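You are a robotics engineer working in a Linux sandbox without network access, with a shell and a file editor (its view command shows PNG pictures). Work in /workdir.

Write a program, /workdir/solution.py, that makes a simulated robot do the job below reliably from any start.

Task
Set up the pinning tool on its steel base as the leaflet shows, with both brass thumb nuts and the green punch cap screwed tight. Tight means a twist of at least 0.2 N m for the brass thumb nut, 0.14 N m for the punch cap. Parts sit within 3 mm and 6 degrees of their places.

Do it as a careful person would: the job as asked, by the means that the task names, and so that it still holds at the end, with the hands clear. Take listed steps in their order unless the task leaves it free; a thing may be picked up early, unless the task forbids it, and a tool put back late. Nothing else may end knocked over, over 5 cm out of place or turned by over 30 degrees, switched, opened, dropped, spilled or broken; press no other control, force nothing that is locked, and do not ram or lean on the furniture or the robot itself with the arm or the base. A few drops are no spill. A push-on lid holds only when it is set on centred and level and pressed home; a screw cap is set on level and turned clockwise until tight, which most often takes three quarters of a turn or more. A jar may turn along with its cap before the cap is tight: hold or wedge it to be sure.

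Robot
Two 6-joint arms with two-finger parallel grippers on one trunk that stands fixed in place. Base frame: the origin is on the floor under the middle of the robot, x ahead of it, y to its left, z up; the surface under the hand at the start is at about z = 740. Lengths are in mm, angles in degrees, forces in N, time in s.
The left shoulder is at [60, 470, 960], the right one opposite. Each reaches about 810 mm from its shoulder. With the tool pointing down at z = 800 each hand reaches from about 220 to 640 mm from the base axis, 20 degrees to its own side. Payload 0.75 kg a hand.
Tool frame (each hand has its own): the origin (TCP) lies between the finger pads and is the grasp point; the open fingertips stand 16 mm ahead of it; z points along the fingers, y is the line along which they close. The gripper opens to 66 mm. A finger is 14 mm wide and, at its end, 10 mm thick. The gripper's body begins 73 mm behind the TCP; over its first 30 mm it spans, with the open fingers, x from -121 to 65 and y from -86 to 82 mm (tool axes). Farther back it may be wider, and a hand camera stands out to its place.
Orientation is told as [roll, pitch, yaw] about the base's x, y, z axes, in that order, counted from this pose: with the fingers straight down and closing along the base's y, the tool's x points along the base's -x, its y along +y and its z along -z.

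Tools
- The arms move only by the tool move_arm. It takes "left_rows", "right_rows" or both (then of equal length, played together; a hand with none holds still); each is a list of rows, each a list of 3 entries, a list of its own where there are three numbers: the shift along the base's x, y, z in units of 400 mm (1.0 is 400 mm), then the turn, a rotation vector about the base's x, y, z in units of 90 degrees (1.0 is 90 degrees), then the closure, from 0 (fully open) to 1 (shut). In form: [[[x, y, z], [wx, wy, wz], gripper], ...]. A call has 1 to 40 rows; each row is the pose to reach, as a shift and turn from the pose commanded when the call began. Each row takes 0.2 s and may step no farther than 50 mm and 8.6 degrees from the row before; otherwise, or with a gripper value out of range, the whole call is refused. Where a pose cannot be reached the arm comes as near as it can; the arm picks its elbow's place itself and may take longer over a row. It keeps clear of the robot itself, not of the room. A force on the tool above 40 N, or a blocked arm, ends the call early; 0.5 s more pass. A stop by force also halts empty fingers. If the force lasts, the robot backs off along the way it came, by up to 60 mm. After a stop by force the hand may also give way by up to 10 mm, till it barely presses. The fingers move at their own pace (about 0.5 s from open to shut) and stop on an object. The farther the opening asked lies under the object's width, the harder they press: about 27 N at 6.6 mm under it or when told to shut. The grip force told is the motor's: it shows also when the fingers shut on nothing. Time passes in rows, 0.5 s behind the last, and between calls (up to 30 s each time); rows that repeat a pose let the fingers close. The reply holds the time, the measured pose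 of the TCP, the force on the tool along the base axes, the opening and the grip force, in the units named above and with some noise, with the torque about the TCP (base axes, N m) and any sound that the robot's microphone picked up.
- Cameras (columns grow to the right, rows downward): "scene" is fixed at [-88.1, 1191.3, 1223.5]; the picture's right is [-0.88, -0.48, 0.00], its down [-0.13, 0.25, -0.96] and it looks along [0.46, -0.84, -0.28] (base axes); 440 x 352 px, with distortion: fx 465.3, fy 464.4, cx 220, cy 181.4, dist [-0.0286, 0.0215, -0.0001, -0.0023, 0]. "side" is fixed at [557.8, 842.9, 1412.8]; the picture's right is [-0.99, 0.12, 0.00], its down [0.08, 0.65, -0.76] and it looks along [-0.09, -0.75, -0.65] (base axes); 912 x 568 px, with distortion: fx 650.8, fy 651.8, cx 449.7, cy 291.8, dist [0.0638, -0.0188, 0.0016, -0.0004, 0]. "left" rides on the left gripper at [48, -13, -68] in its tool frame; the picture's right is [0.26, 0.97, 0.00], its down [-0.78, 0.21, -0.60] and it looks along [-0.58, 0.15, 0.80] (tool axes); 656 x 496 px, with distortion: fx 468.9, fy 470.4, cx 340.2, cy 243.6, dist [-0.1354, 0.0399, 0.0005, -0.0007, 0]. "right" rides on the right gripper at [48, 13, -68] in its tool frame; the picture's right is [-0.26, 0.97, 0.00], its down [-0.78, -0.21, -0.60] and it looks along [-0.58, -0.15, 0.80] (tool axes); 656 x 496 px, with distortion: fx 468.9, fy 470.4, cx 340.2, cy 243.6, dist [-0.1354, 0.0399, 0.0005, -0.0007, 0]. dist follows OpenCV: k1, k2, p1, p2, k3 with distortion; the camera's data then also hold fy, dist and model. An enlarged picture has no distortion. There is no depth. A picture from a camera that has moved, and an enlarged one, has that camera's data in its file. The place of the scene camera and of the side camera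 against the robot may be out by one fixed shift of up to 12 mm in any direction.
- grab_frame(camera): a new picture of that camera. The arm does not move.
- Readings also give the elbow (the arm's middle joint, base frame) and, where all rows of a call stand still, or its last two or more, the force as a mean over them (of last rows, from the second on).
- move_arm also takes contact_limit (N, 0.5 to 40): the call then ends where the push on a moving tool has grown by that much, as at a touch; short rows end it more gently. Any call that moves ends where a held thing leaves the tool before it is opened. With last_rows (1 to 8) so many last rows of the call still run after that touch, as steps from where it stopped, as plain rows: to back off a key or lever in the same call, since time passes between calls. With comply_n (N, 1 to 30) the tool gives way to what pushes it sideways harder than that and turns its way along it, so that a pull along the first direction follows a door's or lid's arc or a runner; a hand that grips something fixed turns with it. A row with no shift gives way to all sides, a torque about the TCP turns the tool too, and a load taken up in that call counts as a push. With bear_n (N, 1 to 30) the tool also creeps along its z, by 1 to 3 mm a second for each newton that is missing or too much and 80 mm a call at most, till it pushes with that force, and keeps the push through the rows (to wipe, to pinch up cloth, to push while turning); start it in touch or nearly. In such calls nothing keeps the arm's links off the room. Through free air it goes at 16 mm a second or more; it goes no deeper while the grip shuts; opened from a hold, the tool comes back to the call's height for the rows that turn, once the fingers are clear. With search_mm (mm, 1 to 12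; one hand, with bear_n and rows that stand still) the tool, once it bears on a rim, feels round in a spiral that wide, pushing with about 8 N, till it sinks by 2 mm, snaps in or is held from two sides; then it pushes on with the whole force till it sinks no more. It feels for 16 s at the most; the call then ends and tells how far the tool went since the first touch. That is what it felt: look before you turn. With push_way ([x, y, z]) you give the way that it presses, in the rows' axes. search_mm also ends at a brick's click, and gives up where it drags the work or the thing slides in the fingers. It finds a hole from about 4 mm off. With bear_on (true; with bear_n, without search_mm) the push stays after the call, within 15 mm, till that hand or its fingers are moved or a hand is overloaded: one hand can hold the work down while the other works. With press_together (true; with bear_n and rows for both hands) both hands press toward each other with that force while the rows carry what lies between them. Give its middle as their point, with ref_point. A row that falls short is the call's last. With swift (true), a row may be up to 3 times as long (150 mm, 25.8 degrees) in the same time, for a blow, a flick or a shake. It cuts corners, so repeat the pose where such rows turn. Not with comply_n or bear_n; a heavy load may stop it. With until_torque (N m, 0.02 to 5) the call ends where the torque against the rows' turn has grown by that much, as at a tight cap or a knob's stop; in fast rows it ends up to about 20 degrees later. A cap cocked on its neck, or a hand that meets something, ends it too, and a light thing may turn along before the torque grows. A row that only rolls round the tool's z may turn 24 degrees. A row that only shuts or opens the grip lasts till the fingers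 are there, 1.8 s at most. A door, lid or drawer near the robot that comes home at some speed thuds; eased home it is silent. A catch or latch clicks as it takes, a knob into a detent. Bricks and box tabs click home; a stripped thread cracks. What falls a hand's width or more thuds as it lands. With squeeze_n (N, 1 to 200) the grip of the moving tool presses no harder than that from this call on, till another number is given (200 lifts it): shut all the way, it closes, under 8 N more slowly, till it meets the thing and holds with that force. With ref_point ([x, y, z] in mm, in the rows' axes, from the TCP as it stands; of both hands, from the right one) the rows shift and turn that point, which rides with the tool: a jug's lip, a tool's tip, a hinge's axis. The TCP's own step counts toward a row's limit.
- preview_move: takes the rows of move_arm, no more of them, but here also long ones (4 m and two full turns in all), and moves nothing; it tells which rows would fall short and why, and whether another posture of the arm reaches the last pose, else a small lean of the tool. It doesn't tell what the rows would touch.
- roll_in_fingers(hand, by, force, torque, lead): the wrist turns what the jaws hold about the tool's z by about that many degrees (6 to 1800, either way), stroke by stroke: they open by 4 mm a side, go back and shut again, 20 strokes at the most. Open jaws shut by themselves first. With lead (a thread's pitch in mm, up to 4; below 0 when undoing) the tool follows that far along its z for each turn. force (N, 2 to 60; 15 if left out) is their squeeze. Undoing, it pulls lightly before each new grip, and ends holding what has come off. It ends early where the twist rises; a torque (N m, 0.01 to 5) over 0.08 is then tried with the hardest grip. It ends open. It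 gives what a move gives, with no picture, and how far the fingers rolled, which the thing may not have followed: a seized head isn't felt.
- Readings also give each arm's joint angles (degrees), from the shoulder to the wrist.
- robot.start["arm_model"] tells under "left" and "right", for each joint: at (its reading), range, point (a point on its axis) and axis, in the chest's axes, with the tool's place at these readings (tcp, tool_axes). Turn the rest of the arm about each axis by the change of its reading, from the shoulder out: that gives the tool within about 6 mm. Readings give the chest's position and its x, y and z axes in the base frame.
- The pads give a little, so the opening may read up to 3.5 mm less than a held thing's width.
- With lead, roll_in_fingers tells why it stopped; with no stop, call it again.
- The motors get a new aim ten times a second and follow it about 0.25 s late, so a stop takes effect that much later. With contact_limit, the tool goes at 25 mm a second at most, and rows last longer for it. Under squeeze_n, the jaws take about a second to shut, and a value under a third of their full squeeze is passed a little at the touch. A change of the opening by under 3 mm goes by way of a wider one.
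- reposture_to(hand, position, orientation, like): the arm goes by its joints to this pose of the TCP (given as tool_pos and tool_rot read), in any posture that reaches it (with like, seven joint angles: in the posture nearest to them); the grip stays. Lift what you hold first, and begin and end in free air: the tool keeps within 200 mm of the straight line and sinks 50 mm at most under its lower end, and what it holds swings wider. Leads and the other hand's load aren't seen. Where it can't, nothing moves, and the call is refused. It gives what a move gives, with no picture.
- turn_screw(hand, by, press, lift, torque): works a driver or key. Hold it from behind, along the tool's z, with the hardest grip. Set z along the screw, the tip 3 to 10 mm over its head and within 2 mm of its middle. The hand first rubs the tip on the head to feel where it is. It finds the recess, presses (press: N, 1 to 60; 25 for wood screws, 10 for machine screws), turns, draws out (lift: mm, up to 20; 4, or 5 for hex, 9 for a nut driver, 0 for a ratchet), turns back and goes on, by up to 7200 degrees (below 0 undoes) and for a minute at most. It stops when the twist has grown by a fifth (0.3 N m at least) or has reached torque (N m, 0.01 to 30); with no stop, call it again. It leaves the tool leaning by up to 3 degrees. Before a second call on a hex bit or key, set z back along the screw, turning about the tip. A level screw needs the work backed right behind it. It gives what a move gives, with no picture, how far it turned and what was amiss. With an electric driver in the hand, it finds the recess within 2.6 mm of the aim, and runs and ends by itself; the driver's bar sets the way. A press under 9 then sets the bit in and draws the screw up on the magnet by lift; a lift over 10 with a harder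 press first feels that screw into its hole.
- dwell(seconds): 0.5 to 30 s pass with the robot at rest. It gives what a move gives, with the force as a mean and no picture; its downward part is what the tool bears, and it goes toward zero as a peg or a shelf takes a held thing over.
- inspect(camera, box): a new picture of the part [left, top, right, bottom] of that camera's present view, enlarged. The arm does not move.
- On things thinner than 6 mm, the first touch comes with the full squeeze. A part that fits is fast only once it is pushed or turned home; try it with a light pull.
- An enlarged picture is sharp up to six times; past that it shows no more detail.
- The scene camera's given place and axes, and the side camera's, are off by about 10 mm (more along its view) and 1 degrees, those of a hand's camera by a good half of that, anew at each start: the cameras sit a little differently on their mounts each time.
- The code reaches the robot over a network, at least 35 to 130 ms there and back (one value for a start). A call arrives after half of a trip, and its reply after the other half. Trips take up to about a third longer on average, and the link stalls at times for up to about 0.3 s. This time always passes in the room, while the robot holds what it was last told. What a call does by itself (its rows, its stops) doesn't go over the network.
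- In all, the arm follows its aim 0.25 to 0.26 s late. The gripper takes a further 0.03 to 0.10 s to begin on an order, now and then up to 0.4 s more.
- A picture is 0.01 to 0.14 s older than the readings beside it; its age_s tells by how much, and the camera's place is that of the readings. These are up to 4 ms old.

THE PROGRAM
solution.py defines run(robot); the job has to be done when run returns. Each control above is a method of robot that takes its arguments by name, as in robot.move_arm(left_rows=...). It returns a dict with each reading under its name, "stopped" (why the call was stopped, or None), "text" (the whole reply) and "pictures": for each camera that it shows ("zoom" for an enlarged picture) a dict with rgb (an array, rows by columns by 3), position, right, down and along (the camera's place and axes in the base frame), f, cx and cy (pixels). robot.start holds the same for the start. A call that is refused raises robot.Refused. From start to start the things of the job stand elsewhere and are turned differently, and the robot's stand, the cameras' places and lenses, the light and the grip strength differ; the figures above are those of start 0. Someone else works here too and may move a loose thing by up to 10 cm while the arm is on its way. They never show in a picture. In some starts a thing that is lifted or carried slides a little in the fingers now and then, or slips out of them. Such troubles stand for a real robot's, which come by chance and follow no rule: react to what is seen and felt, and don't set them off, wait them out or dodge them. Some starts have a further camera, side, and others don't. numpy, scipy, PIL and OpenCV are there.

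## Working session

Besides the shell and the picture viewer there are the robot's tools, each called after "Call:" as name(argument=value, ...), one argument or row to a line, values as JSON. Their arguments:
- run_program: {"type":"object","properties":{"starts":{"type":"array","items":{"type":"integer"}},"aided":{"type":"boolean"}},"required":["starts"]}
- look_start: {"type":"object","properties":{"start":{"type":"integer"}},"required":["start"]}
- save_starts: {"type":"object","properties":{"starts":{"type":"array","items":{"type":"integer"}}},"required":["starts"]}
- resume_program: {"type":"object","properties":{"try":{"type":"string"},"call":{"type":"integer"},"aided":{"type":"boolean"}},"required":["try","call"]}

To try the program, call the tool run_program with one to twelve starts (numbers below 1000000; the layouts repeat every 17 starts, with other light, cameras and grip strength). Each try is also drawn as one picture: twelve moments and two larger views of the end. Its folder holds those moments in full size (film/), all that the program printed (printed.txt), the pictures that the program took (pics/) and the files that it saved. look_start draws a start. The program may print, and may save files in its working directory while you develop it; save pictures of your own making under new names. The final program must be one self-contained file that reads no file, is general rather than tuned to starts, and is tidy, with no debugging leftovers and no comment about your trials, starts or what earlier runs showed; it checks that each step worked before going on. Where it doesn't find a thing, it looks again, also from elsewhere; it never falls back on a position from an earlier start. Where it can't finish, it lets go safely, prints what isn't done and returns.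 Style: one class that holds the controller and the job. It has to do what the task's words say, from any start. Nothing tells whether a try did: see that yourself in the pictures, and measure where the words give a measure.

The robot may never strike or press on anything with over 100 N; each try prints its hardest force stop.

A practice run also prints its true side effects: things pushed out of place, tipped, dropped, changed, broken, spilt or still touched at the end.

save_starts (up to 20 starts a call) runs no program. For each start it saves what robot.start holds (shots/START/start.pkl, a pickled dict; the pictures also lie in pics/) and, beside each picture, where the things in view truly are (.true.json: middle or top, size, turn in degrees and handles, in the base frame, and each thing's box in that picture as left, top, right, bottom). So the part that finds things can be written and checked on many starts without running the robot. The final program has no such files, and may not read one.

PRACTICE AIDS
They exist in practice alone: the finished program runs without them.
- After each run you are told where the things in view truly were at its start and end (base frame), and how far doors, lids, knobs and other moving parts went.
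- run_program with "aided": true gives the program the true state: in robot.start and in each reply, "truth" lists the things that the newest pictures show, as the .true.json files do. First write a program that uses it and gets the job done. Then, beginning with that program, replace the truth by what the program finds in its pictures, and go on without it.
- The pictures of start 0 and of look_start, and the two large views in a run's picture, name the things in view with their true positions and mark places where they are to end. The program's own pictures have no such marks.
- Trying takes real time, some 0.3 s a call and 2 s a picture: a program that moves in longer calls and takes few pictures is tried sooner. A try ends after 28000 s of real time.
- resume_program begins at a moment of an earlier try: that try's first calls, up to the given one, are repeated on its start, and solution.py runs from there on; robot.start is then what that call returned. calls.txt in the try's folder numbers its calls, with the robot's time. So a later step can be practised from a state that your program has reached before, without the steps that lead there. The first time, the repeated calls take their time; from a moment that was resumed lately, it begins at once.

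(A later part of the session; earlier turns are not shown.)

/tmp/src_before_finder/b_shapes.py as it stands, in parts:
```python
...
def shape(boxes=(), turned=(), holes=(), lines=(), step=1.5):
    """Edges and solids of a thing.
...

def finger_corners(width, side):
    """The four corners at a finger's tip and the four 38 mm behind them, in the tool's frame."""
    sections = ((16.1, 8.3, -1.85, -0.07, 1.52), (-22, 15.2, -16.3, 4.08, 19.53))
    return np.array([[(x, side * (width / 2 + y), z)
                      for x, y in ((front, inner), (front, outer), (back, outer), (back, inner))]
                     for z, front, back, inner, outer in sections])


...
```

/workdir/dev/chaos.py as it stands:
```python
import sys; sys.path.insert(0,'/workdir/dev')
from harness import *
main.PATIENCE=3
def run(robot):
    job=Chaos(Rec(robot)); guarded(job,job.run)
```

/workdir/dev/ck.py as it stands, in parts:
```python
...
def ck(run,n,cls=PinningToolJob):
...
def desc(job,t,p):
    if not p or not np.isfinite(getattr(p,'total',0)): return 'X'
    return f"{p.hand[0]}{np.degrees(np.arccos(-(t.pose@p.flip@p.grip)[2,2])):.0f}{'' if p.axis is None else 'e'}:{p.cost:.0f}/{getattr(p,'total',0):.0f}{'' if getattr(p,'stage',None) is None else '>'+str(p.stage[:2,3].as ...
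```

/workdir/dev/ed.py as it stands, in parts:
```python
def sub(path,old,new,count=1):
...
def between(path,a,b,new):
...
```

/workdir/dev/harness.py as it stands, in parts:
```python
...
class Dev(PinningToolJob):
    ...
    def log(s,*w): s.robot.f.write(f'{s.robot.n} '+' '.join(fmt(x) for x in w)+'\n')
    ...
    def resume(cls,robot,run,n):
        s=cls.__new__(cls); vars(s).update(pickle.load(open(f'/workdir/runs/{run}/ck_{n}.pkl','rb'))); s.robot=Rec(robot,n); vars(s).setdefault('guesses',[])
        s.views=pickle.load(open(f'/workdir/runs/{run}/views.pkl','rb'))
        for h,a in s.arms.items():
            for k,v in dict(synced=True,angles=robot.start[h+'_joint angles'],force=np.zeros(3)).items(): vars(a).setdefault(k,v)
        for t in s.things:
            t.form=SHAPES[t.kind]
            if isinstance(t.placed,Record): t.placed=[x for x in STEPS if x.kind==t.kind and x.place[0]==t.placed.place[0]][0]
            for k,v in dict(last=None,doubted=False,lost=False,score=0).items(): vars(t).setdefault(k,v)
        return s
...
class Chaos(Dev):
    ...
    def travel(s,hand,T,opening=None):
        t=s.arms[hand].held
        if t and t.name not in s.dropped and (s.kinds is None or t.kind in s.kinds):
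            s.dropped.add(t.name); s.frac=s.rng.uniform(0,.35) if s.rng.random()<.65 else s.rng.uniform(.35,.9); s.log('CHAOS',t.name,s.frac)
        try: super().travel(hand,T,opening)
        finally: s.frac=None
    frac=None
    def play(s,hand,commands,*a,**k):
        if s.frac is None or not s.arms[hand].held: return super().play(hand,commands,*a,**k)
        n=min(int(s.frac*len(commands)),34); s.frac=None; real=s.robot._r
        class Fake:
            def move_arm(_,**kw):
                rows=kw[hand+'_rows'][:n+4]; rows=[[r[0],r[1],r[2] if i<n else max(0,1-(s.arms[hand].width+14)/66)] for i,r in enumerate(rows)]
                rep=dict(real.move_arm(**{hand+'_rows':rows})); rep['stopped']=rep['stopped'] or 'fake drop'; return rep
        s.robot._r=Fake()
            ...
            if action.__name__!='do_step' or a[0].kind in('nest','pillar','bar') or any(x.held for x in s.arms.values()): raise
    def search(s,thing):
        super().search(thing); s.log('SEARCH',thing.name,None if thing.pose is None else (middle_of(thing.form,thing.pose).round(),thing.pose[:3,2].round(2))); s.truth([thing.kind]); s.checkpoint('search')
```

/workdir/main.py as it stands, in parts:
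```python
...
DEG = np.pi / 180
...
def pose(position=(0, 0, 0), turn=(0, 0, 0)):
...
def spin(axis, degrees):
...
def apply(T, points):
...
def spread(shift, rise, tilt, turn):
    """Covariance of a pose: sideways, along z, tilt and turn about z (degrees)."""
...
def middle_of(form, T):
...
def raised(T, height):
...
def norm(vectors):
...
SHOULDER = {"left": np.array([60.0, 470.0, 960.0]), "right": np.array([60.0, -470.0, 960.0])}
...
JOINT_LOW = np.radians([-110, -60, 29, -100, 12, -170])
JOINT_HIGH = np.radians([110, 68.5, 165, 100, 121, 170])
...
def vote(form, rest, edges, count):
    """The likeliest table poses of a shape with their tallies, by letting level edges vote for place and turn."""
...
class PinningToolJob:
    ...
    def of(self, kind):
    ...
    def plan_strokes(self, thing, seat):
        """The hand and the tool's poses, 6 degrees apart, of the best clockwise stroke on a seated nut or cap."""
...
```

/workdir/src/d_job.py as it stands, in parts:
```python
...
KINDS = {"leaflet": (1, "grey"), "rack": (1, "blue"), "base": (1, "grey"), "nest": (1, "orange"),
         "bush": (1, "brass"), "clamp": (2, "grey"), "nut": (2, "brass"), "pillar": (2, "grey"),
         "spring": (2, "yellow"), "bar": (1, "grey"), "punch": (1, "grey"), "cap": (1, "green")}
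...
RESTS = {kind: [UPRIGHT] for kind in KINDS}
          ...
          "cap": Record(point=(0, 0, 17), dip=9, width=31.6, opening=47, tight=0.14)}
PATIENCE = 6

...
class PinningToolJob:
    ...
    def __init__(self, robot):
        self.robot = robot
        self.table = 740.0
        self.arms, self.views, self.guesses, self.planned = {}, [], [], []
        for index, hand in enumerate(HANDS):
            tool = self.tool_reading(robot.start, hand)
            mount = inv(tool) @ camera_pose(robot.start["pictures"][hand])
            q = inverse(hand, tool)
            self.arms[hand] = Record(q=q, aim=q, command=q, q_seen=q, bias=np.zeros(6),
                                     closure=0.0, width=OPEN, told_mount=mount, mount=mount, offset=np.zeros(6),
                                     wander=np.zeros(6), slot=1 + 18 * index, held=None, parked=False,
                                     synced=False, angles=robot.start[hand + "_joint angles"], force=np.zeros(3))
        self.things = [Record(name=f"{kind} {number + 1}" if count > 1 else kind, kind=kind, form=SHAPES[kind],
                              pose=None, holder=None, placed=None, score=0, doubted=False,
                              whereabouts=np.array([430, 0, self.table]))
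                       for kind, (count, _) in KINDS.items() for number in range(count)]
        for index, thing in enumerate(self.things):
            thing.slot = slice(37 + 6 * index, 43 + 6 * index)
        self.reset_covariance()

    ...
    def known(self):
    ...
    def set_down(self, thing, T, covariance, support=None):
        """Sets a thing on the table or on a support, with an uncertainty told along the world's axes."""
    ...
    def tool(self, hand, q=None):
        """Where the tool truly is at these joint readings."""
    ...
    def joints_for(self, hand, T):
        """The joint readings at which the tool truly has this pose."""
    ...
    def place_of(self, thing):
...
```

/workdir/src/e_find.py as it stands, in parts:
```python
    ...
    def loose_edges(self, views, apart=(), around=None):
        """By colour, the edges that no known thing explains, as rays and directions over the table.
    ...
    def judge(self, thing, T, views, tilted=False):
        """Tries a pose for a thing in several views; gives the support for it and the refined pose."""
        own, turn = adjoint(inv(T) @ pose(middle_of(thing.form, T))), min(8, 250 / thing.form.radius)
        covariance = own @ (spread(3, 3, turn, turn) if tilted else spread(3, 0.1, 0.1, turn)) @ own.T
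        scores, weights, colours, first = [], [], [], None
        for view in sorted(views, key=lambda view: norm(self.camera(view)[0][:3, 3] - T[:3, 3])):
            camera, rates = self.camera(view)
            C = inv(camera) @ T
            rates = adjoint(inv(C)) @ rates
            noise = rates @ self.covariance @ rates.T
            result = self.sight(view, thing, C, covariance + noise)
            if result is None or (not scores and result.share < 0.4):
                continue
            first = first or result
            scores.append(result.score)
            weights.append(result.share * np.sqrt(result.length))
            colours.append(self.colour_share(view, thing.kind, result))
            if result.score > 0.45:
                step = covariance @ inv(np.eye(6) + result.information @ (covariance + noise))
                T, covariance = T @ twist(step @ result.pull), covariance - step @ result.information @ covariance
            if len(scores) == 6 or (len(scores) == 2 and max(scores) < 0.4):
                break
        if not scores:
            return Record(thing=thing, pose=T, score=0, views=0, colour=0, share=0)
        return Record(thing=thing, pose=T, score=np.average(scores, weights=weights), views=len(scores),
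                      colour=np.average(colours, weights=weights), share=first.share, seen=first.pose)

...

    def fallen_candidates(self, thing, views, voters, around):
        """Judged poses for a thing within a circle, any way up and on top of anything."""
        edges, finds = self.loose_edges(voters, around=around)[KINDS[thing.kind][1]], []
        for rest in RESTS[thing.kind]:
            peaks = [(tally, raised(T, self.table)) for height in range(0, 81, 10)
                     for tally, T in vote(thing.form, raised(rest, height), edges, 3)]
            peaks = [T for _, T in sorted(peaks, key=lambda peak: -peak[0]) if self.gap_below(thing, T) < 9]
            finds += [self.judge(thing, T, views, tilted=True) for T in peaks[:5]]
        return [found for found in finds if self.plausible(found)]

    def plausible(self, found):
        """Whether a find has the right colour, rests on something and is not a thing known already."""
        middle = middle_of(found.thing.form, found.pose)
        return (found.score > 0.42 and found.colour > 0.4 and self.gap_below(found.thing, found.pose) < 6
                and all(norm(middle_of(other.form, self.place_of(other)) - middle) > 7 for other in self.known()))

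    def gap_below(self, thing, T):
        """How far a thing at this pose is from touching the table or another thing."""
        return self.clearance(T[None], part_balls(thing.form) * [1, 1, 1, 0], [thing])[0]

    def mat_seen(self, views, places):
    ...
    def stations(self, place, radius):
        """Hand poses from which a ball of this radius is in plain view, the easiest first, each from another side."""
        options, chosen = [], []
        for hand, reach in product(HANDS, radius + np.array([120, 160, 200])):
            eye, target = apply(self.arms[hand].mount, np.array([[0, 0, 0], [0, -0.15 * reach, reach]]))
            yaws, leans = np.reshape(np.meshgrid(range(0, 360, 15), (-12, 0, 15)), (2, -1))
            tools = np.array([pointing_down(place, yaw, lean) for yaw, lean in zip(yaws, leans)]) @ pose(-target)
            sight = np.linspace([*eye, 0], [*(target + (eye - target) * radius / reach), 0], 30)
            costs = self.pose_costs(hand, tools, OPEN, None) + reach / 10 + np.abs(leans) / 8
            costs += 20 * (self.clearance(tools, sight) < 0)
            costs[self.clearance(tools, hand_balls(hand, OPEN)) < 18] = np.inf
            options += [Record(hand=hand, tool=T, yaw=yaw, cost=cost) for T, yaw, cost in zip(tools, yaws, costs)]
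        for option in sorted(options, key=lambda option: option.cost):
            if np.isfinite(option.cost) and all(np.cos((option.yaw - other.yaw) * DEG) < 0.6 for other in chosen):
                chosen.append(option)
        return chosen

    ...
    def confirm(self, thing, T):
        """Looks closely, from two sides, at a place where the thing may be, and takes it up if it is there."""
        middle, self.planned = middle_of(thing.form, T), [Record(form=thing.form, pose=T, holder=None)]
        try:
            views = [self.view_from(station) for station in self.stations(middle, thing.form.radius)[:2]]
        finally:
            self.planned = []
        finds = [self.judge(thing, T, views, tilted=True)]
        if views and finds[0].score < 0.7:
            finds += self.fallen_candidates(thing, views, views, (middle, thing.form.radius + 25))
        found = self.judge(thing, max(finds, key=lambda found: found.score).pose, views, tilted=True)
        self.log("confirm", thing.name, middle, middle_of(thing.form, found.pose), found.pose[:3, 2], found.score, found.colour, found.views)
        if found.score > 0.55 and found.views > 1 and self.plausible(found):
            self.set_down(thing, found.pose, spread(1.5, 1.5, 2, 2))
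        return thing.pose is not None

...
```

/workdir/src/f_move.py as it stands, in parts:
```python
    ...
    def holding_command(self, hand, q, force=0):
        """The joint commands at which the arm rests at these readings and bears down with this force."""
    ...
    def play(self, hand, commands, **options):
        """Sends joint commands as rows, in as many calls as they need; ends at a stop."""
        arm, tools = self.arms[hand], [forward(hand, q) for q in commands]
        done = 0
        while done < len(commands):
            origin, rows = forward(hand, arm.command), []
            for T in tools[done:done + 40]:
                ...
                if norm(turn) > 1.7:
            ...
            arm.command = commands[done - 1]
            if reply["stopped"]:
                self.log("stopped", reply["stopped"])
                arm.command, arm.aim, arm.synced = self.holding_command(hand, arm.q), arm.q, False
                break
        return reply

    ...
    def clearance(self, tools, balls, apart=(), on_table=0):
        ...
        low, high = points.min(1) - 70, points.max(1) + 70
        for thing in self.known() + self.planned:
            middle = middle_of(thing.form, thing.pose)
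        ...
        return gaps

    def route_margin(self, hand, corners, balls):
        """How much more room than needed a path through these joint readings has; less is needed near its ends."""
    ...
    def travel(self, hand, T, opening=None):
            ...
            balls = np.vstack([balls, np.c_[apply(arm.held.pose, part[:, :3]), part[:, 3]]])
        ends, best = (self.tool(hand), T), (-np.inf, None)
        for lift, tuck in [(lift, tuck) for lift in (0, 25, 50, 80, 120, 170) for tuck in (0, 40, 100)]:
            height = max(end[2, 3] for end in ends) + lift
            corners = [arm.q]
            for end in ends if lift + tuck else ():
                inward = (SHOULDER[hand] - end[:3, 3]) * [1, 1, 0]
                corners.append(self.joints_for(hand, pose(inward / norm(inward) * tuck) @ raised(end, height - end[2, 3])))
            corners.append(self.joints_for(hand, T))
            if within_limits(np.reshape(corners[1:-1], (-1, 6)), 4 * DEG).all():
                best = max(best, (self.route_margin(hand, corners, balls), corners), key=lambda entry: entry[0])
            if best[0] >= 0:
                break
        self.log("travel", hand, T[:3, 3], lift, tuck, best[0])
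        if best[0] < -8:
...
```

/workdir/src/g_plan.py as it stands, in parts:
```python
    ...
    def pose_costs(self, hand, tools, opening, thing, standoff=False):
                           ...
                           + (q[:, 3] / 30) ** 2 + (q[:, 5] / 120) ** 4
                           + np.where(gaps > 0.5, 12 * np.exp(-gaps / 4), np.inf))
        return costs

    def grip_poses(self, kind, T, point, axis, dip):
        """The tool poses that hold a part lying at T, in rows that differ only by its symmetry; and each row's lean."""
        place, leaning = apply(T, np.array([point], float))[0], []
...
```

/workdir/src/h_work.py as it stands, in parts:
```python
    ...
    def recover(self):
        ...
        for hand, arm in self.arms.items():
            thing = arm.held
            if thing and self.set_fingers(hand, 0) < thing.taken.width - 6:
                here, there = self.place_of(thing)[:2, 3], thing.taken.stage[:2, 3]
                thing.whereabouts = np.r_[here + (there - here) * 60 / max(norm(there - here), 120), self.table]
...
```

```bash
cd /workdir/dev; cat > /tmp/e3.py <<'EOF'
from ed import *
sub('b_shapes.py','''

def finger_corners(''','''# The robot's deck and the feet of its arms, with the room that it keeps round them.
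BODY = Record(pose=np.eye(4), holder=None, form=shape(
    [(35, 0, 306, 1300, 700, 848)], [(60, y, [(116, 848), (116, 913)]) for y in (-470, 470)], step=200))


def finger_corners(''')
sub('f_move.py','for thing in self.known() + self.planned:','for thing in [*self.known(), *self.planned, BODY]:')
sub('f_move.py','''            if reply["stopped"]:
                self.log("stopped", reply["stopped"])
                arm.command, arm.aim, arm.synced = self.holding_command(hand, arm.q), arm.q, False
                break
''','''            if "out of reach" in reply["text"]:
                reply["stopped"] = "a pose is out of reach"
            if reply["stopped"]:
                self.log("stopped", reply["stopped"])
                arm.command, arm.aim, arm.synced = self.holding_command(hand, arm.q), arm.q, False
                break
''')
between('f_move.py','        ends, best = (self.tool(hand), T), (-np.inf, None)','        self.log("travel"','''        ends, best = (self.tool(hand), T), (-np.inf, None)
        for lift, tuck in product((0, 25, 50, 80, 120, 170), (0, 40, 100)):
            height, corners = max(end[2, 3] for end in ends) + lift, [arm.q]
            for end in ends if lift + tuck else ():
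                inward = (SHOULDER[hand] - end[:3, 3]) * [1, 1, 0]
                q = self.joints_for(hand, pose(inward / norm(inward) * tuck + (height - end[2, 3]) * Z) @ end)
                corners.append(np.clip(q, JOINT_LOW - 4 * DEG, JOINT_HIGH + 4 * DEG))
            corners.append(self.joints_for(hand, T))
            best = max(best, (self.route_margin(hand, corners, balls), corners), key=lambda entry: entry[0])
            if best[0] >= 0:
                break
''')
sub('g_plan.py','''                           + np.where(gaps > 0.5, 12 * np.exp(-gaps / 4), np.inf))
''','''                           + np.where(gaps > 0.5, 12 * np.exp(-gaps / 4), np.inf))
        for T in self.arms[hand].mishaps:
            aside, turned = norm((tools - T)[..., :2, 3]), norm(norm((tools - T)[..., :3, :3]))
            costs += 4 * np.exp(-(aside / 40) ** 2 - (turned / 0.6) ** 2)
''')
sub('d_job.py','''synced=False, angles=robot.start[hand + "_joint angles"], force=np.zeros(3))''','''synced=False, angles=robot.start[hand + "_joint angles"], force=np.zeros(3),
                                     mishaps=[])''')
sub('h_work.py','''            thing = arm.held
            if thing and self.set_fingers''','''            thing = arm.held
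            arm.mishaps.append(self.tool(hand))
            if thing and self.set_fingers''')
between('e_find.py','    def fallen_candidates(','    def gap_below(','''    def fallen_candidates(self, thing, views, voters, around):
        """Judged poses for a thing within a circle, any way up and on top of anything."""
        edges, finds = self.loose_edges(voters, around=around)[KINDS[thing.kind][1]], []
        for rest in RESTS[thing.kind]:
            peaks = [Record(tally=tally, height=height, pose=raised(T, self.table)) for height in range(0, 81, 10)
                     for tally, T in vote(thing.form, raised(rest, height), edges, 3)]
            peaks = [peak for peak in peaks if self.gap_below(thing, peak.pose) < 9]
            for peak in sorted(peaks, key=lambda peak: -peak.tally)[:5]:
                finds += [self.judge(thing, peak.pose, views, tilted) for tilted in (True, False)[:2 - bool(peak.height)]]
        return [found for found in finds if self.plausible(found)]

    def plausible(self, found):
        """Whether a find has the right colour, rests on something and is not a thing known already."""
        middle = middle_of(found.thing.form, found.pose)
        lowest = apply(found.pose, found.thing.form.edges[:, :3])[:, 2].min()
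        return (found.score > 0.42 and found.colour > 0.25 and lowest > self.table - 3.5
                and self.gap_below(found.thing, found.pose) < 6
                and all(norm(middle_of(other.form, self.place_of(other)) - middle) > 7 for other in self.known()))

''')
sub('e_find.py','''        for option in sorted(options, key=lambda option: option.cost):
            if np.isfinite(option.cost) and all(np.cos((option.yaw - other.yaw) * DEG) < 0.6 for other in chosen):
''','''        for likeness, option in product((0.6, 0.93), sorted(options, key=lambda option: option.cost)):
            if np.isfinite(option.cost) and all(np.cos((option.yaw - other.yaw) * DEG) < likeness for other in chosen):
''')
between('e_find.py','        finds = [self.judge(thing, T, views, tilted=True)]','    def search(','''        finds = self.fallen_candidates(thing, views, views, (middle, thing.form.radius + 25)) if views else []
        finds += filter(self.plausible, [self.judge(thing, T, views, tilted=True)])
        finds = [found for found in finds if found.score > (0.6 if found.views > 1 else 0.68)]
        self.log("confirm", thing.name, middle, len(views), [(*middle_of(thing.form, f.pose).round(), f.pose[2, 2].round(1), f.tilted, round(f.score, 2), round(f.colour, 2), f.views) for f in sorted(finds, key=lambda f: -f.score)[:3]])
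        if finds:
            found = max(finds, key=lambda found: found.score - 0.06 * found.tilted)
            self.set_down(thing, found.pose, spread(1.5, 1.5, 2, 2) if found.tilted else spread(1.5, 0.1, 0.1, 2))
        return bool(finds)

''')
sub('e_find.py','''        return Record(thing=thing, pose=T, score=np.average(scores, weights=weights), views=len(scores),
''','''        return Record(thing=thing, pose=T, tilted=tilted, score=np.average(scores, weights=weights), views=len(scores),
''')
sub('d_job.py','PATIENCE = 6','PATIENCE = 8')
EOF
PYTHONPATH=. python3 /tmp/e3.py; cd ..; python3 dev/build.py; python3 dev/attrs.py | grep -v top; sed -i 's/force=np.zeros(3)).items(): vars(a)/force=np.zeros(3),mishaps=[]).items(): vars(a)/' dev/harness.py; python3 - <<'EOF'
s=open('/workdir/dev/ck.py').read()
s=s.replace("    for t in s.things:\n        t.form","    for a in s.arms.values(): vars(a).setdefault('mishaps',[])\n    for t in s.things:\n        t.form")
open('/workdir/dev/ck.py','w').write(s)
EOF
cat dev/u8.py | tail -22; timeout 560 python3 dev/u8.py 0 1 2 3 4 5 6 7 8 2>&1 | cut -c1-330
```

```text
undefined methods: set()
unused: ['__init__']
long lines [262, 560, 777, 907, 938, 1041, 1078, 1104, 1405, 1408, 1574, 1671, 1762, 1810, 1829] 1884
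    job=PinningToolJob(Record(start=pickle.load(open(f'shots/{s}/start.pkl','rb')))); L=layout(s)
    c=np.mean([t['centre'] for k,t in L if k=='pillar'],0); job.set_down(job.of('rack')[0],pose([c[0],c[1],740])@spin(Z,-90),spread(1,1,1,1))
    lf=[t for k,t in L if k=='leaflet']; lc,ly=(lf[0]['centre'],lf[0]['yaw']) if lf else (c+[165,-205,0],-90)
    job.of('leaflet')[0].pose=pose([lc[0],lc[1],740])@spin(Z,ly)@pose([0,-96,0])@spin(X,54)
    for k,t in L:
        if k not in('pillar','leaflet'): job.missing([k])[0].pose=true_pose(k,t)
    job.mat_seen=lambda v,p:((p[:,0]>c[0]-245)&(p[:,1]>c[1]-570),None)
    return job
if __name__=='__main__':
  for s in map(int,sys.argv[1:]):
    job=mkjob(s); t0=time.time(); print(s,end=': ')
    d=lambda p:f"{p.hand[0]}{np.degrees(np.arccos(-(t.pose@p.grip)[2,2])):.0f}:{p.total:.0f}{'' if p.stage is None else '>'+str(p.stage[:2,3].astype(int))}" if p.total<1e9 else 'X'
    for t in job.things[3:]:
        p=job.plan_early_move(t)
        if p: print('EARLY',t.name,d(p),end='; '); t.pose=p.stage
    for st in STEPS:
        kind=st.kind; goal=job.of(st.support)[0].pose@pose(st.place); goals=raised(goal,st.drop)@SYMMETRIES[kind]
        th=[t for t in job.of(kind) if not t.placed]; P=[job.plan_carry(t,t.pose,goals) for t in th]; t=th[np.argmin([p.total for p in P])]
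        p=job.plan(t,goals); print(kind,d(p),end='')
        if p.total<1e9 and p.stage is not None: t.pose=p.stage; p=job.plan(t,goals); print(' '+d(p),end='')
        print(end='; '); t.pose=goal; t.placed=True
    print(round(time.time()-t0))
0: EARLY punch l40:17>[510 441]; Traceback (most recent call last):
  File "/workdir/dev/u8.py", line 26, in <module>
    kind=st.kind; goal=job.of(st.support)[0].pose@pose(st.place); goals=raised(goal,st.drop)@SYMMETRIES[kind]
                                                                                    ^^^^^^^
AttributeError: 'types.SimpleNamespace' object has no attribute 'drop'
```

```bash
cd /workdir; sed -i 's/st.drop/st.release/; s/t.pose@p.grip/t.pose@p.flip@p.grip/' dev/u8.py; python3 - <<'EOF'
s=open('/workdir/dev/u8.py').read()
s=s.replace("        print(end='; '); t.pose=goal; t.placed=True","        t.pose=goal; t.placed=True\n        if kind in SCREWS: k=job.plan_strokes(t,goal); print(f' S{k.cost:.0f}',end='')\n        print(end='; ')")
s=s.replace("np.arccos(-(t.pose@p.flip@p.grip)[2,2])","np.arccos(np.clip(-(t.pose@p.flip@p.grip)[2,2],-1,1))").replace("print(kind,d(p),end='')","print(kind[:3],d(p),end='')")
open('/workdir/dev/u8.py','w').write(s)
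EOF
export OMP_NUM_THREADS=1; (timeout 560 python3 dev/u8.py 0 1 2 3 4 5 6 7 8 > /tmp/a.txt 2>&1 &  timeout 560 python3 dev/u8.py 9 10 11 12 13 14 15 16 > /tmp/b.txt 2>&1; wait); cat /tmp/a.txt /tmp/b.txt | cut -c1-330
```

```text
0: EARLY punch l40:17>[510 441]; nes r0:10>[ 440 -100] l32:10; bus l8:5; cla l12:2; cla r32:13; nut l0:0 S9; nut l28:11 S11; pil l4:0; pil l16:1; spr l0:1; spr l28:4; bar r44:20; pun l12:9; cap l4:1 S10; 23
1: nes l20:12; bus l4:7; cla l4:2; cla r0:3>[380 -60] l16:3; nut l0:0 S9; nut l28:3 S9; pil l0:0; pil l8:0; spr l0:1; spr l8:1; bar r20:6>[420 -40] l16:1; pun l16:8>[521 480] l20:7; cap l4:1 S9; 32
2: EARLY cap r20:3>[ 579 -300]; nes r12:7; bus r12:5; cla r20:4; cla r4:2; nut l0:0 S9; nut l36:8 S9; pil l0:0; pil l28:3; spr l0:1; spr l28:7; bar r16:3; pun r20:9; cap r12:1 S16; 16
3: nes r0:5>[360 -20] l8:5; bus l12:5; cla l12:4; cla r24:10; nut l0:0 S9; nut l0:0 S9; pil l8:0; pil l0:0; spr l8:1; spr l4:1; bar r0:1>[320 -60] l8:0; pun l20:8; cap l12:2 S9; 28
4: nes r8:6; bus l12:5; cla r20:5; cla r16:7; nut l4:1 S10; nut l0:0 S9; pil l16:1; pil l0:0; spr l16:2; spr l4:2; bar l8:9; pun l24:8; cap l36:7 S9; 14
5: nes r40:14; bus l12:5; cla l4:2; cla r4:2; nut l0:0 S9; nut l8:1 S9; pil l0:0; pil l20:1; spr l0:1; spr l20:3; bar r24:2; pun l12:9; cap l8:1 S11; 17
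6: nes l12:6; bus l8:5; cla l4:2; cla r28:7; nut l0:0 S9; nut l0:0 S9; pil l0:0; pil l0:0; spr l4:1; spr l0:1; bar l28:6; pun l8:6; cap l4:1 S9; 19
7: EARLY cap l36:12>[419 -20]; nes r12:14>[480 -60] l28:12; bus l16:5; cla l20:6; cla r32:8; nut l4:1 S9; nut r44:10 S17; pil l8:0; pil l28:3; spr l8:2; spr l24:4; bar r8:13>[ 460 -120] l40:12; pun l40:13; cap l16:2 S16; 27
8: nes l20:13; bus l12:5; cla l16:4; cla r20:9; nut l0:0 S9; nut l4:0 S10; pil l0:0; pil l0:0; spr l0:1; spr l0:1; bar r0:1>[360 -60] l12:1; pun l8:7; cap l4:1 S9; 32
9: nes l16:9; bus l12:5; cla l4:2; cla r32:7; nut l0:0 S9; nut l12:1 S9; pil l0:0; pil l8:0; spr l0:1; spr l8:1; bar r20:6>[420 -60] l20:2; pun l20:7; cap l4:1 S9; 32
10: nes r20:7; bus l12:5; cla r36:9; cla r8:2; nut l0:0 S9; nut l12:1 S9; pil l0:0; pil l8:0; spr l0:1; spr l0:1; bar r24:9>[ 420 -200] r20:4; pun l24:7; cap l4:1 S9; 29
11: nes r0:6>[ 340 -100] l20:6; bus l12:5; cla l4:2; cla r24:4; nut l0:0 S9; nut r36:6 S9; pil l0:0; pil l0:0; spr l0:1; spr l0:1; bar r0:2>[360 -40] l12:1; pun l20:10>[561 460] l20:6; cap l4:1 S9; 27
12: nes l8:5; bus l12:5; cla r0:2>[320   0] l4:1; cla r12:2>[320  60] l4:2; nut l0:0 S9; nut l28:6 S9; pil l0:0; pil l0:0; spr l0:1; spr l0:1; bar r24:4>[360   0] l0:0; pun l8:6; cap l4:1 S9; 25
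13: nes r12:6; bus r28:6; cla r24:5; cla r20:9; nut l0:0 S9; nut l8:1 S9; pil l0:0; pil l20:1; spr l4:1; spr l24:4; bar r16:3; pun l12:9; cap l4:1 S10; 16
14: nes l40:25; bus l24:6; cla r12:2; cla r4:2; nut l20:2 S10; nut r28:3 S9; pil l12:1; pil l36:5; spr l12:2; spr r20:4; bar r8:1; pun l24:9; cap l24:3 S11; 16
15: nes r12:8; bus l12:5; cla r8:2; cla l24:5; nut l4:0 S9; nut l0:0 S9; pil l0:0; pil l4:0; spr l0:1; spr l4:1; bar r8:0; pun l32:13>[521 480] l16:6; cap l4:1 S9; 19
16: nes r12:7; bus l12:5; cla l4:2; cla r4:2; nut l0:0 S9; nut l12:1 S9; pil l0:0; pil l16:1; spr l0:1; spr l16:2; bar l20:6; pun l8:13; cap l4:1 S9; 19
```

```bash
cd /workdir/dev; python3 - <<'EOF'
s=open('harness.py').read()
s=s.replace("    frac=None\n","""    frac=None
    shove=True
    def insert(s,thing,step,option):
        if s.shove and thing.name in s.dropped:
            s.shove=False
            if s.rng.random()<.4:
                b=s.of('base')[0]; a=s.rng.uniform(0,6.28); b.pose=pose(s.rng.uniform(25,80)*np.array([np.cos(a),np.sin(a),0]))@b.pose@spin(Z,s.rng.uniform(-15,15)); s.log('SHOVE',b.pose[:3,3])
        return super().insert(thing,step,option)
""")
open('harness.py','w').write(s)
EOF
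sed -i 's/main.PATIENCE=3/main.PATIENCE=5/' chaos.py; cp chaos.py ../solution.py; cat > sum.sh <<'EOF'
#!/bin/bash
# sum.sh RUN : troubles and searches
for d in /workdir/runs/$1_start*; do echo "== $(basename $d) $(grep CHECKPOINT $d/log.txt | tail -1 | cut -d' ' -f1,3-)"; grep "TROUBLE\|GAVEUP\|SHOVE\|unsure\|Traceback\|TEXT\|SEARCH.*None${2:+\|$2}" $d/log.txt | grep -v "fake drop\|stopped in row\|the twist\|torque" | sed -e 's/np.float64//g; s/[()]//g; s/\.0,/,/g; s/  */ /g; s/array//g' | cut -c1-${W:-140} | head -${N:-16}; done
EOF
chmod +x sum.sh
```

```text
(no output)
```

Call:
run_program(
  starts=[0,1,3,5,7,14],
  aided=true,
)

```text
start 0: the program ran to its end; ended at 1028 s after 483 calls; force stops 0; side effects: none; picture: runs/024_start0/film.png
truly, at the start (base frame, mm): tool base middle [476.0, 100.0, 768.0], turned -90.0 degrees; nest block middle [460.0, -108.0, 746.0], turned -151.0 degrees; anvil bush middle [400.0, 46.0, 752.0], turned 151.0 degrees; strap clamp middle [554.0, -101.0, 744.0], turned 108.0 degrees; guide pillar middle [626.0, 368.0, 788.0], turned -90.0 degrees; die spring middle [725.0, 444.0, 760.0], turned 57.0 degrees; strap clamp middle [393.0, -20.0, 744.0], turned -4.0 degrees; guide pillar middle [626.0, 252.0, 788.0], turned -90.0 degrees; die spring middle [449.0, 222.0, 760.0], turned 41.0 degrees; top bar middle [628.0, -72.0, 752.0], turned -92.0 degrees; punch middle [608.0, 67.0, 746.0], turned 46.0 degrees; brass thumb nut middle [718.0, 356.0, 747.0], turned -101.0 degrees; brass thumb nut middle [398.0, 235.0, 747.0], turned 66.0 degrees; punch cap middle [456.0, 315.0, 757.0], turned 75.0 degrees; yellow plug middle [405.0, -309.0, 746.0], turned 0.0 degrees; blue plug middle [440.0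, -321.0, 746.0], turned 0.0 degrees
truly, at the end (base frame, mm): tool base middle [476.0, 100.0, 768.0], turned -90.0 degrees; nest block middle [473.0, 100.0, 766.0], turned -90.0 degrees; anvil bush middle [490.0, 100.0, 772.0], turned -54.0 degrees; strap clamp middle [454.0, 45.0, 776.0], turned 90.0 degrees; guide pillar middle [454.0, 431.0, 746.0], turned 78.0 degrees; die spring middle [725.0, 444.0, 760.0], turned 57.0 degrees; strap clamp middle [454.0, 156.0, 776.0], turned 90.0 degrees; guide pillar middle [498.0, 168.0, 787.0], turned 38.0 degrees; die spring middle [449.0, 222.0, 760.0], turned 41.0 degrees; top bar middle [628.0, -72.0, 752.0], turned -92.0 degrees; punch middle [642.0, 123.0, 746.0], turned -44.0 degrees; brass thumb nut middle [701.0, 344.0, 747.0], turned -75.0 degrees; brass thumb nut middle [454.0, 156.0, 796.0], turned 67.0 degrees; punch cap middle [456.0, 314.0, 757.0], turned 74.0 degrees; jack board middle [335.0, 735.0, 748.0], turned -98.0 degrees; yellow plug middle [405.0, -309.0, 746.0], turned 0.0 degrees
GAVEUP the nut 2 is out of reach
GAVEUP the pillar 1 is not seen in the fingers
Stopped: the pillar 1 is not seen in the fingers. Not done: pillar, spring, spring, bar, punch, cap.

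start 1: the program ran to its end; ended at 979 s after 456 calls; force stops 0; side effects: none; picture: runs/024_start1/film.png
truly, at the start (base frame, mm): tool base middle [455.0, 145.0, 768.0], turned -62.0 degrees; nest block middle [423.0, -67.0, 746.0], turned 103.0 degrees; anvil bush middle [615.0, 342.0, 752.0], turned -175.0 degrees; strap clamp middle [317.0, 182.0, 744.0], turned 86.0 degrees; guide pillar middle [576.0, 418.0, 788.0], turned -90.0 degrees; die spring middle [590.0, 233.0, 760.0], turned -83.0 degrees; strap clamp middle [450.0, -186.0, 744.0], turned -51.0 degrees; guide pillar middle [576.0, 302.0, 788.0], turned -90.0 degrees; die spring middle [479.0, 421.0, 760.0], turned -175.0 degrees; top bar middle [568.0, -119.0, 752.0], turned -90.0 degrees; punch middle [466.0, 296.0, 746.0], turned -58.0 degrees; brass thumb nut middle [386.0, 368.0, 747.0], turned -149.0 degrees; brass thumb nut middle [496.0, -24.0, 747.0], turned -168.0 degrees; punch cap middle [320.0, 386.0, 757.0], turned -96.0 degrees; yellow plug middle [355.0, -259.0, 746.0], turned 0.0 degrees; blue plug middle [390.0, -271.0, 746.0], turned 0.0 degrees
truly, at the end (base frame, mm): tool base middle [455.0, 145.0, 768.0], turned -63.0 degrees; nest block middle [452.0, 143.0, 766.0], turned -63.0 degrees; anvil bush middle [467.0, 151.0, 772.0], turned 176.0 degrees; strap clamp middle [409.0, 185.0, 776.0], turned -63.0 degrees; guide pillar middle [550.0, 418.0, 767.0], turned -95.0 degrees; die spring middle [590.0, 233.0, 760.0], turned -83.0 degrees; strap clamp middle [461.0, 85.0, 776.0], turned 117.0 degrees; guide pillar middle [443.0, 215.0, 787.0], turned 0.0 degrees; die spring middle [479.0, 421.0, 760.0], turned -175.0 degrees; top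 bar middle [568.0, -119.0, 752.0], turned -90.0 degrees; punch middle [466.0, 296.0, 746.0], turned -58.0 degrees; brass thumb nut middle [410.0, 184.0, 796.0], turned -118.0 degrees; brass thumb nut middle [461.0, 85.0, 796.0], turned -156.0 degrees; punch cap middle [320.0, 386.0, 757.0], turned -96.0 degrees; blue plug middle [390.0, -271.0, 746.0], turned 0.0 degrees; yellow plug middle [355.0, -259.0, 746.0], turned 0.0 degrees
GAVEUP the pillar 1 is out of reach
Stopped: the pillar 1 is out of reach. Not done: pillar, spring, spring, bar, punch, cap.

start 3: the program ran to its end; ended at 1368 s after 733 calls; force stops 0; side effects: none; picture: runs/024_start3/film.png
truly, at the start (base frame, mm): tool base middle [412.0, 84.0, 768.0], turned 176.0 degrees; nest block middle [313.0, -189.0, 746.0], turned 111.0 degrees; anvil bush middle [438.0, 431.0, 752.0], turned -71.0 degrees; strap clamp middle [282.0, -7.0, 744.0], turned -93.0 degrees; guide pillar middle [476.0, 368.0, 788.0], turned -90.0 degrees; die spring middle [411.0, 279.0, 760.0], turned -170.0 degrees; strap clamp middle [434.0, -81.0, 744.0], turned -135.0 degrees; guide pillar middle [476.0, 252.0, 788.0], turned -90.0 degrees; die spring middle [276.0, 128.0, 760.0], turned -156.0 degrees; top bar middle [467.0, -193.0, 752.0], turned 16.0 degrees; punch middle [319.0, 357.0, 746.0], turned -1.0 degrees; brass thumb nut middle [282.0, 267.0, 747.0], turned -79.0 degrees; brass thumb nut middle [339.0, 208.0, 747.0], turned -178.0 degrees; punch cap middle [631.0, 400.0, 757.0], turned 64.0 degrees; white plug middle [362.0, -309.0, 746.0], turned -180.0 degrees; yellow plug middle [255.0, -309.0, 746.0], turned 0.0 degrees
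truly, at the end (base frame, mm): tool base middle [412.0, 84.0, 768.0], turned 176.0 degrees; nest block middle [412.0, 87.0, 766.0], turned 176.0 degrees; anvil bush middle [411.0, 70.0, 772.0], turned -109.0 degrees; strap clamp middle [469.0, 102.0, 776.0], turned 176.0 degrees; guide pillar middle [478.0, 58.0, 788.0], turned -127.0 degrees; die spring middle [479.0, 58.0, 780.0], turned -114.0 degrees; strap clamp middle [358.0, 110.0, 776.0], turned 177.0 degrees; guide pillar middle [343.0, 67.0, 788.0], turned 30.0 degrees; die spring middle [343.0, 67.0, 780.0], turned 49.0 degrees; top bar middle [410.0, 64.0, 812.0], turned 176.0 degrees; punch middle [316.0, 122.0, 746.0], turned -79.0 degrees; brass thumb nut middle [470.0, 102.0, 796.0], turned -10.0 degrees; brass thumb nut middle [358.0, 109.0, 796.0], turned 147.0 degrees; punch cap middle [411.0, 71.0, 837.0], turned -15.0 degrees; red plug middle [325.0, -333.0, 746.0], turned 0.0 degrees; jack board middle [185.0, 735.0, 748.0], turned -98.0 degrees
GAVEUP the punch is out of reach

start 5: the program ran to its end; ended at 439 s after 195 calls; force stops 0; side effects: none; picture: runs/024_start5/film.png
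truly, at the start (base frame, mm): tool base middle [427.0, 35.0, 768.0], turned -101.0 degrees; nest block middle [565.0, 26.0, 746.0], turned -144.0 degrees; anvil bush middle [483.0, 354.0, 752.0], turned 57.0 degrees; strap clamp middle [473.0, -107.0, 744.0], turned -38.0 degrees; guide pillar middle [576.0, 418.0, 788.0], turned -90.0 degrees; die spring middle [509.0, 239.0, 760.0], turned 73.0 degrees; strap clamp middle [330.0, 145.0, 744.0], turned 95.0 degrees; guide pillar middle [576.0, 302.0, 788.0], turned -90.0 degrees; die spring middle [443.0, 496.0, 760.0], turned 116.0 degrees; top bar middle [621.0, -167.0, 752.0], turned -158.0 degrees; punch middle [376.0, 212.0, 746.0], turned 160.0 degrees; brass thumb nut middle [331.0, 299.0, 747.0], turned 120.0 degrees; brass thumb nut middle [433.0, 236.0, 747.0], turned -5.0 degrees; punch cap middle [388.0, 354.0, 757.0], turned -176.0 degrees; yellow plug middle [355.0, -259.0, 746.0], turned 0.0 degrees; blue plug middle [390.0, -271.0, 746.0], turned 0.0 degrees
truly, at the end (base frame, mm): tool base middle [427.0, 35.0, 768.0], turned -101.0 degrees; nest block middle [563.0, 19.0, 746.0], turned -143.0 degrees; anvil bush middle [483.0, 354.0, 752.0], turned 57.0 degrees; strap clamp middle [473.0, -107.0, 744.0], turned -38.0 degrees; guide pillar middle [576.0, 418.0, 788.0], turned -90.0 degrees; die spring middle [509.0, 239.0, 760.0], turned 73.0 degrees; strap clamp middle [330.0, 145.0, 744.0], turned 95.0 degrees; guide pillar middle [576.0, 302.0, 788.0], turned -90.0 degrees; die spring middle [443.0, 496.0, 760.0], turned 116.0 degrees; top bar middle [621.0, -167.0, 752.0], turned -158.0 degrees; punch middle [376.0, 212.0, 746.0], turned 160.0 degrees; brass thumb nut middle [331.0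, 299.0, 747.0], turned 120.0 degrees; brass thumb nut middle [433.0, 236.0, 747.0], turned -5.0 degrees; punch cap middle [388.0, 354.0, 757.0], turned -176.0 degrees; blue plug middle [390.0, -271.0, 746.0], turned 0.0 degrees; yellow plug middle [355.0, -259.0, 746.0], turned 0.0 degrees
GAVEUP the base is not where it was
Stopped: the base is not where it was. Not done: nest, bush, clamp, clamp, nut, nut, pillar, pillar, spring, spring, bar, punch, cap.

start 7: the program ran to its end; ended at 1691 s after 705 calls; force stops 0; side effects: none; picture: runs/024_start7/film.png
truly, at the start (base frame, mm): tool base middle [511.0, 83.0, 768.0], turned -92.0 degrees; nest block middle [518.0, -252.0, 746.0], turned -45.0 degrees; anvil bush middle [420.0, 181.0, 752.0], turned 127.0 degrees; strap clamp middle [396.0, -73.0, 744.0], turned -39.0 degrees; guide pillar middle [626.0, 318.0, 788.0], turned -90.0 degrees; die spring middle [540.0, 289.0, 760.0], turned -101.0 degrees; strap clamp middle [421.0, -201.0, 744.0], turned -77.0 degrees; guide pillar middle [626.0, 202.0, 788.0], turned -90.0 degrees; die spring middle [548.0, 217.0, 760.0], turned -143.0 degrees; top bar middle [551.0, -148.0, 752.0], turned 174.0 degrees; punch middle [768.0, 359.0, 746.0], turned -121.0 degrees; brass thumb nut middle [635.0, -37.0, 747.0], turned 57.0 degrees; brass thumb nut middle [493.0, 218.0, 747.0], turned 177.0 degrees; punch cap middle [610.0, 27.0, 757.0], turned 71.0 degrees; jack board middle [335.0, 685.0, 748.0], turned -98.0 degrees; brown mailer right inner wall middle [355.0, 806.0, 741.0], turned to 0.0 degrees (shut 90.0, open 0.0)
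truly, at the end (base frame, mm): tool base middle [511.0, 83.0, 768.0], turned -92.0 degrees; nest block middle [508.0, 83.0, 766.0], turned -92.0 degrees; anvil bush middle [526.0, 83.0, 772.0], turned 66.0 degrees; strap clamp middle [491.0, 140.0, 776.0], turned -92.0 degrees; guide pillar middle [541.0, 197.0, 746.0], turned -61.0 degrees; die spring middle [540.0, 289.0, 760.0], turned -101.0 degrees; strap clamp middle [488.0, 28.0, 776.0], turned 88.0 degrees; guide pillar middle [535.0, 150.0, 787.0], turned 169.0 degrees; die spring middle [547.0, 220.0, 760.0], turned -145.0 degrees; top bar middle [551.0, -148.0, 752.0], turned 174.0 degrees; punch middle [768.0, 359.0, 746.0], turned -121.0 degrees; brass thumb nut middle [488.0, 28.0, 796.0], turned 67.0 degrees; brass thumb nut middle [491.0, 140.0, 796.0], turned 166.0 degrees; punch cap middle [472.0, 320.0, 757.0], turned 101.0 degrees; jack board middle [335.0, 685.0, 748.0], turned -98.0 degrees; yellow plug middle [405.0, -359.0, 746.0], turned 0.0 degrees
truly, parts that move: brown mailer right inner wall turns from 90 (shut) to 0 (open) degrees: 0 at the start, 0 to 0 on the way, 0 at the end
GAVEUP the pillar 1 is out of reach
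Stopped: the pillar 1 is out of reach. Not done: pillar, spring, spring, bar, punch, cap.

start 14: the program ran to its end; ended at 316 s after 130 calls; force stops 1, the hardest at 46 N; side effects: none; picture: runs/024_start14/film.png
truly, at the start (base frame, mm): tool base middle [433.0, -40.0, 768.0], turned -100.0 degrees; nest block middle [584.0, -3.0, 746.0], turned -8.0 degrees; anvil bush middle [493.0, 101.0, 752.0], turned 145.0 degrees; strap clamp middle [335.0, -191.0, 744.0], turned -93.0 degrees; guide pillar middle [576.0, 268.0, 788.0], turned -90.0 degrees; die spring middle [430.0, 287.0, 760.0], turned 144.0 degrees; strap clamp middle [408.0, -228.0, 744.0], turned 109.0 degrees; guide pillar middle [576.0, 152.0, 788.0], turned -90.0 degrees; die spring middle [358.0, 97.0, 760.0], turned 21.0 degrees; top bar middle [583.0, -295.0, 752.0], turned 103.0 degrees; punch middle [378.0, 183.0, 746.0], turned 97.0 degrees; brass thumb nut middle [542.0, 71.0, 747.0], turned 9.0 degrees; brass thumb nut middle [596.0, -86.0, 747.0], turned -79.0 degrees; punch cap middle [477.0, 182.0, 757.0], turned 127.0 degrees; blue plug middle [390.0, -421.0, 746.0], turned 0.0 degrees; yellow plug middle [355.0, -409.0, 746.0], turned 0.0 degrees
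truly, at the end (base frame, mm): tool base middle [437.0, -46.0, 768.0], turned -99.0 degrees; nest block middle [595.0, -11.0, 746.0], turned -6.0 degrees; anvil bush middle [493.0, 101.0, 752.0], turned 145.0 degrees; strap clamp middle [335.0, -191.0, 744.0], turned -93.0 degrees; guide pillar middle [576.0, 268.0, 788.0], turned -90.0 degrees; die spring middle [430.0, 287.0, 760.0], turned 144.0 degrees; strap clamp middle [408.0, -228.0, 744.0], turned 109.0 degrees; guide pillar middle [576.0, 152.0, 788.0], turned -90.0 degrees; die spring middle [358.0, 97.0, 760.0], turned 21.0 degrees; top bar middle [583.0, -295.0, 752.0], turned 103.0 degrees; punch middle [378.0, 183.0, 746.0], turned 97.0 degrees; brass thumb nut middle [542.0, 71.0, 747.0], turned 9.0 degrees; brass thumb nut middle [596.0, -86.0, 747.0], turned -79.0 degrees; punch cap middle [477.0, 182.0, 757.0], turned 127.0 degrees; yellow plug middle [355.0, -409.0, 746.0], turned 0.0 degrees; blue plug middle [390.0, -421.0, 746.0], turned 0.0 degrees
truly, parts that move: brown mailer right inner wall turns from 90 (shut) to 0 (open) degrees: 0 at the start, 0 to 0 on the way, 0 at the end
GAVEUP the nest is out of reach
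Stopped: the nest is out of reach. Not done: nest, bush, clamp, clamp, nut, nut, pillar, pillar, spring, spring, bar, punch, cap.
```

```bash
cd /workdir/dev; N=14 ./sum.sh 024; f(){ grep -v "align\|lower\|CHECK\|steer\|travel\|TRUTH\|fake drop" ../runs/$1/log.txt | awk -v a=$2 -v b=$3 '$1>=a && $1<=b' | sed -e 's/np.float64//g; s/[()]//g; s/\.0,/,/g; s/  */ /g; s/array//g' | cut -c1-${4:-170}; }; f 024_start5 35 130 | head -50
```

```text
== 024_start0 483 end t 1027.70 cpu 300.81 MB 303
314 TEXT ['heard: thud']
352 TROUBLE the nut 2 is out of reach
353 TROUBLE the nut 2 is out of reach
354 TROUBLE the nut 2 is out of reach
355 TROUBLE the nut 2 is out of reach
355 TROUBLE the nut 2 is out of reach
355 GAVEUP the nut 2 is out of reach
418 TROUBLE the pillar 1 is not where it was
459 TROUBLE the pillar 1 is not seen in the fingers
479 GAVEUP the pillar 1 is not seen in the fingers
== 024_start1 456 end t 978.90 cpu 276.07 MB 409
133 TEXT ['heard: thud']
453 TROUBLE the pillar 1 is out of reach
454 TROUBLE the pillar 1 is out of reach
455 TROUBLE the pillar 1 is out of reach
455 TROUBLE the pillar 1 is out of reach
455 TROUBLE the pillar 1 is out of reach
455 GAVEUP the pillar 1 is out of reach
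== 024_start14 130 end t 316.30 cpu 64.92 MB 305
70 SHOVE [490.22 -70.01 740.14]
126 TROUBLE the nest is out of reach
127 TROUBLE the nest is out of reach
128 TROUBLE the nest is out of reach
129 GAVEUP the nest is out of reach
== 024_start3 733 end t 1367.70 cpu 300.24 MB 317
294 TROUBLE the nut 1 is not where it was
307 TEXT ['heard: thud']
402 TEXT ['heard: thud']
650 TEXT ['heard: thud, thud']
661 TROUBLE the punch is out of reach
662 TROUBLE the punch is out of reach
663 TROUBLE the punch is out of reach
664 TROUBLE the punch is out of reach
665 GAVEUP the punch is out of reach
674 TEXT ['heard: thud']
== 024_start5 195 end t 439.30 cpu 106.39 MB 293
71 SHOVE [383.27 -0.46 740.24]
78 TROUBLE the right hand has met something
122 TROUBLE the right hand has met something
153 TROUBLE the right hand has met something
180 TROUBLE the base is not where it was
193 GAVEUP the base is not where it was
== 024_start7 705 end t 1691.30 cpu 579.34 MB 415
272 SEARCH punch None
702 TROUBLE the pillar 1 is out of reach
703 TROUBLE the pillar 1 is out of reach
704 TROUBLE the pillar 1 is out of reach
704 TROUBLE the pillar 1 is out of reach
704 TROUBLE the pillar 1 is out of reach
704 GAVEUP the pillar 1 is out of reach
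35 mount 0.94
35 find rack [573.68 359.15] 0.90 0.98 5
35 find bar [ 620.04 -167.06] 0.83 0.95 6
35 find spring [507.77 239.94] 0.95 0.93 6
35 find spring [442.14 497.08] 0.94 1.00 2
35 find clamp [ 472.88 -107.05] 0.85 0.93 6
35 find bush [481.84 354.96] 0.83 0.91 6
35 find clamp [329.08 145.44] 0.82 0.87 6
35 find nut [329.38 299.98] 0.81 0.74 3
35 find nut [431.74 236.45] 0.80 0.66 6
35 find cap [386.46 355.13] 0.79 1.00 3
35 find punch [367.32 192.01] 0.77 0.86 4
35 survey [] [[-0.06, 0.13, -0.07, 0.63, 0.51, -0.8 ], [ 1.47, 0.51, -0.8 , -3.55, 0.19, 1.04]]
35 plan nest right 14.08 False [ 45.17 66.1 46.33 -11.22 29.09 20.35]
37 look {'nest': 0.92}
41 look {'nest': 0.87}
46 gripped nest 57.30 58
47 CHAOS nest 0.41
57 guesses [558, 29, 746, 1, 0.86, 2, 558, 29, 746, 1, 0.85, 2, 558, 29, 745, 1, 0.76, 2, 558, 29, 746, 1, 0.76, 2]
63 confirm nest [558.02 28.57 745.51] 2 [557, 29, 746, 1, False, 0.89, 1, 2, 557, 29, 746, 1, True, 0.89, 1, 2, 557, 29, 746, 1, True, 0.89, 1, 2]
63 SEARCH nest [557., 29., 746.], [-0., 0., 1.]
63 plan nest right 13.26 False [45.22 64.37 49.37 -7.84 27. 15.46]
65 look {'nest': 0.93}
67 look {'nest': 0.87}
70 gripped nest 57.00 58
71 SHOVE [383.27 -0.46 740.24]
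73 doubted pillar 1 0.19 0.69 153.84
73 doubted pillar 2 0.19 0.70 127.22
73 look {'rack': 0.47, 'nest': 0.76, 'bush': 0.83, 'clamp 2': 0.81, 'pillar 1': 0.19, 'pillar 2': 0.19, 'spring 1': 0.71, 'spring 2': 0.79}
78 TROUBLE the right hand has met something
82 doubted nest 0.02 0.83 1855.90
82 look {'nest': 0.02}
96 confirm nest [557.4 30.25 746.07] 2 [551, 23, 745, 1, True, 0.9, 1, 2, 551, 23, 745, 1, True, 0.9, 1, 2, 551, 24, 745, 1, True, 0.9, 1, 2]
96 SEARCH nest [551., 24., 746.], [-0., 0., 1.]
101 confirm pillar 1 [574.97 303.11 787.81] 2 [575, 304, 789, 1, True, 0.75, 0.46, 2, 575, 304, 790, 1, True, 0.75, 0.45, 2, 575, 303, 789, 1, True, 0.74, 0.47, 2]
101 SEARCH pillar 1 [575., 304., 789.], [-0., -0., 1.]
105 confirm pillar 2 [574.48 419.16 787.69] 2 [575, 419, 788, 1, True, 0.78, 0.39, 2, 575, 419, 788, 1, True, 0.77, 0.39, 2, 575, 419, 788, 1, True, 0.77, 0.38, 2]
105 SEARCH pillar 2 [575., 419., 788.], [-0., 0., 1.]
105 plan nest right 15.03 False [45.22 63.95 48.44 -5.48 32.24 13.26]
108 look {'nest': 0.92}
110 look {'nest': 0.88}
114 gripped nest 57.60 58
117 look {'rack': 0.8, 'nest': 0.85, 'bush': 0.82, 'nut 2': 0.75, 'pillar 1': 0.76, 'pillar 2': 0.62, 'spring 1': 0.78, 'spring 2': 0.74}
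122 TROUBLE the right hand has met something
126 doubt nest 0.03 0.93 [ 2.22 0.14 8.36 0.55 -21.02 -0.78]
126 look {'nest': 0.93}
```

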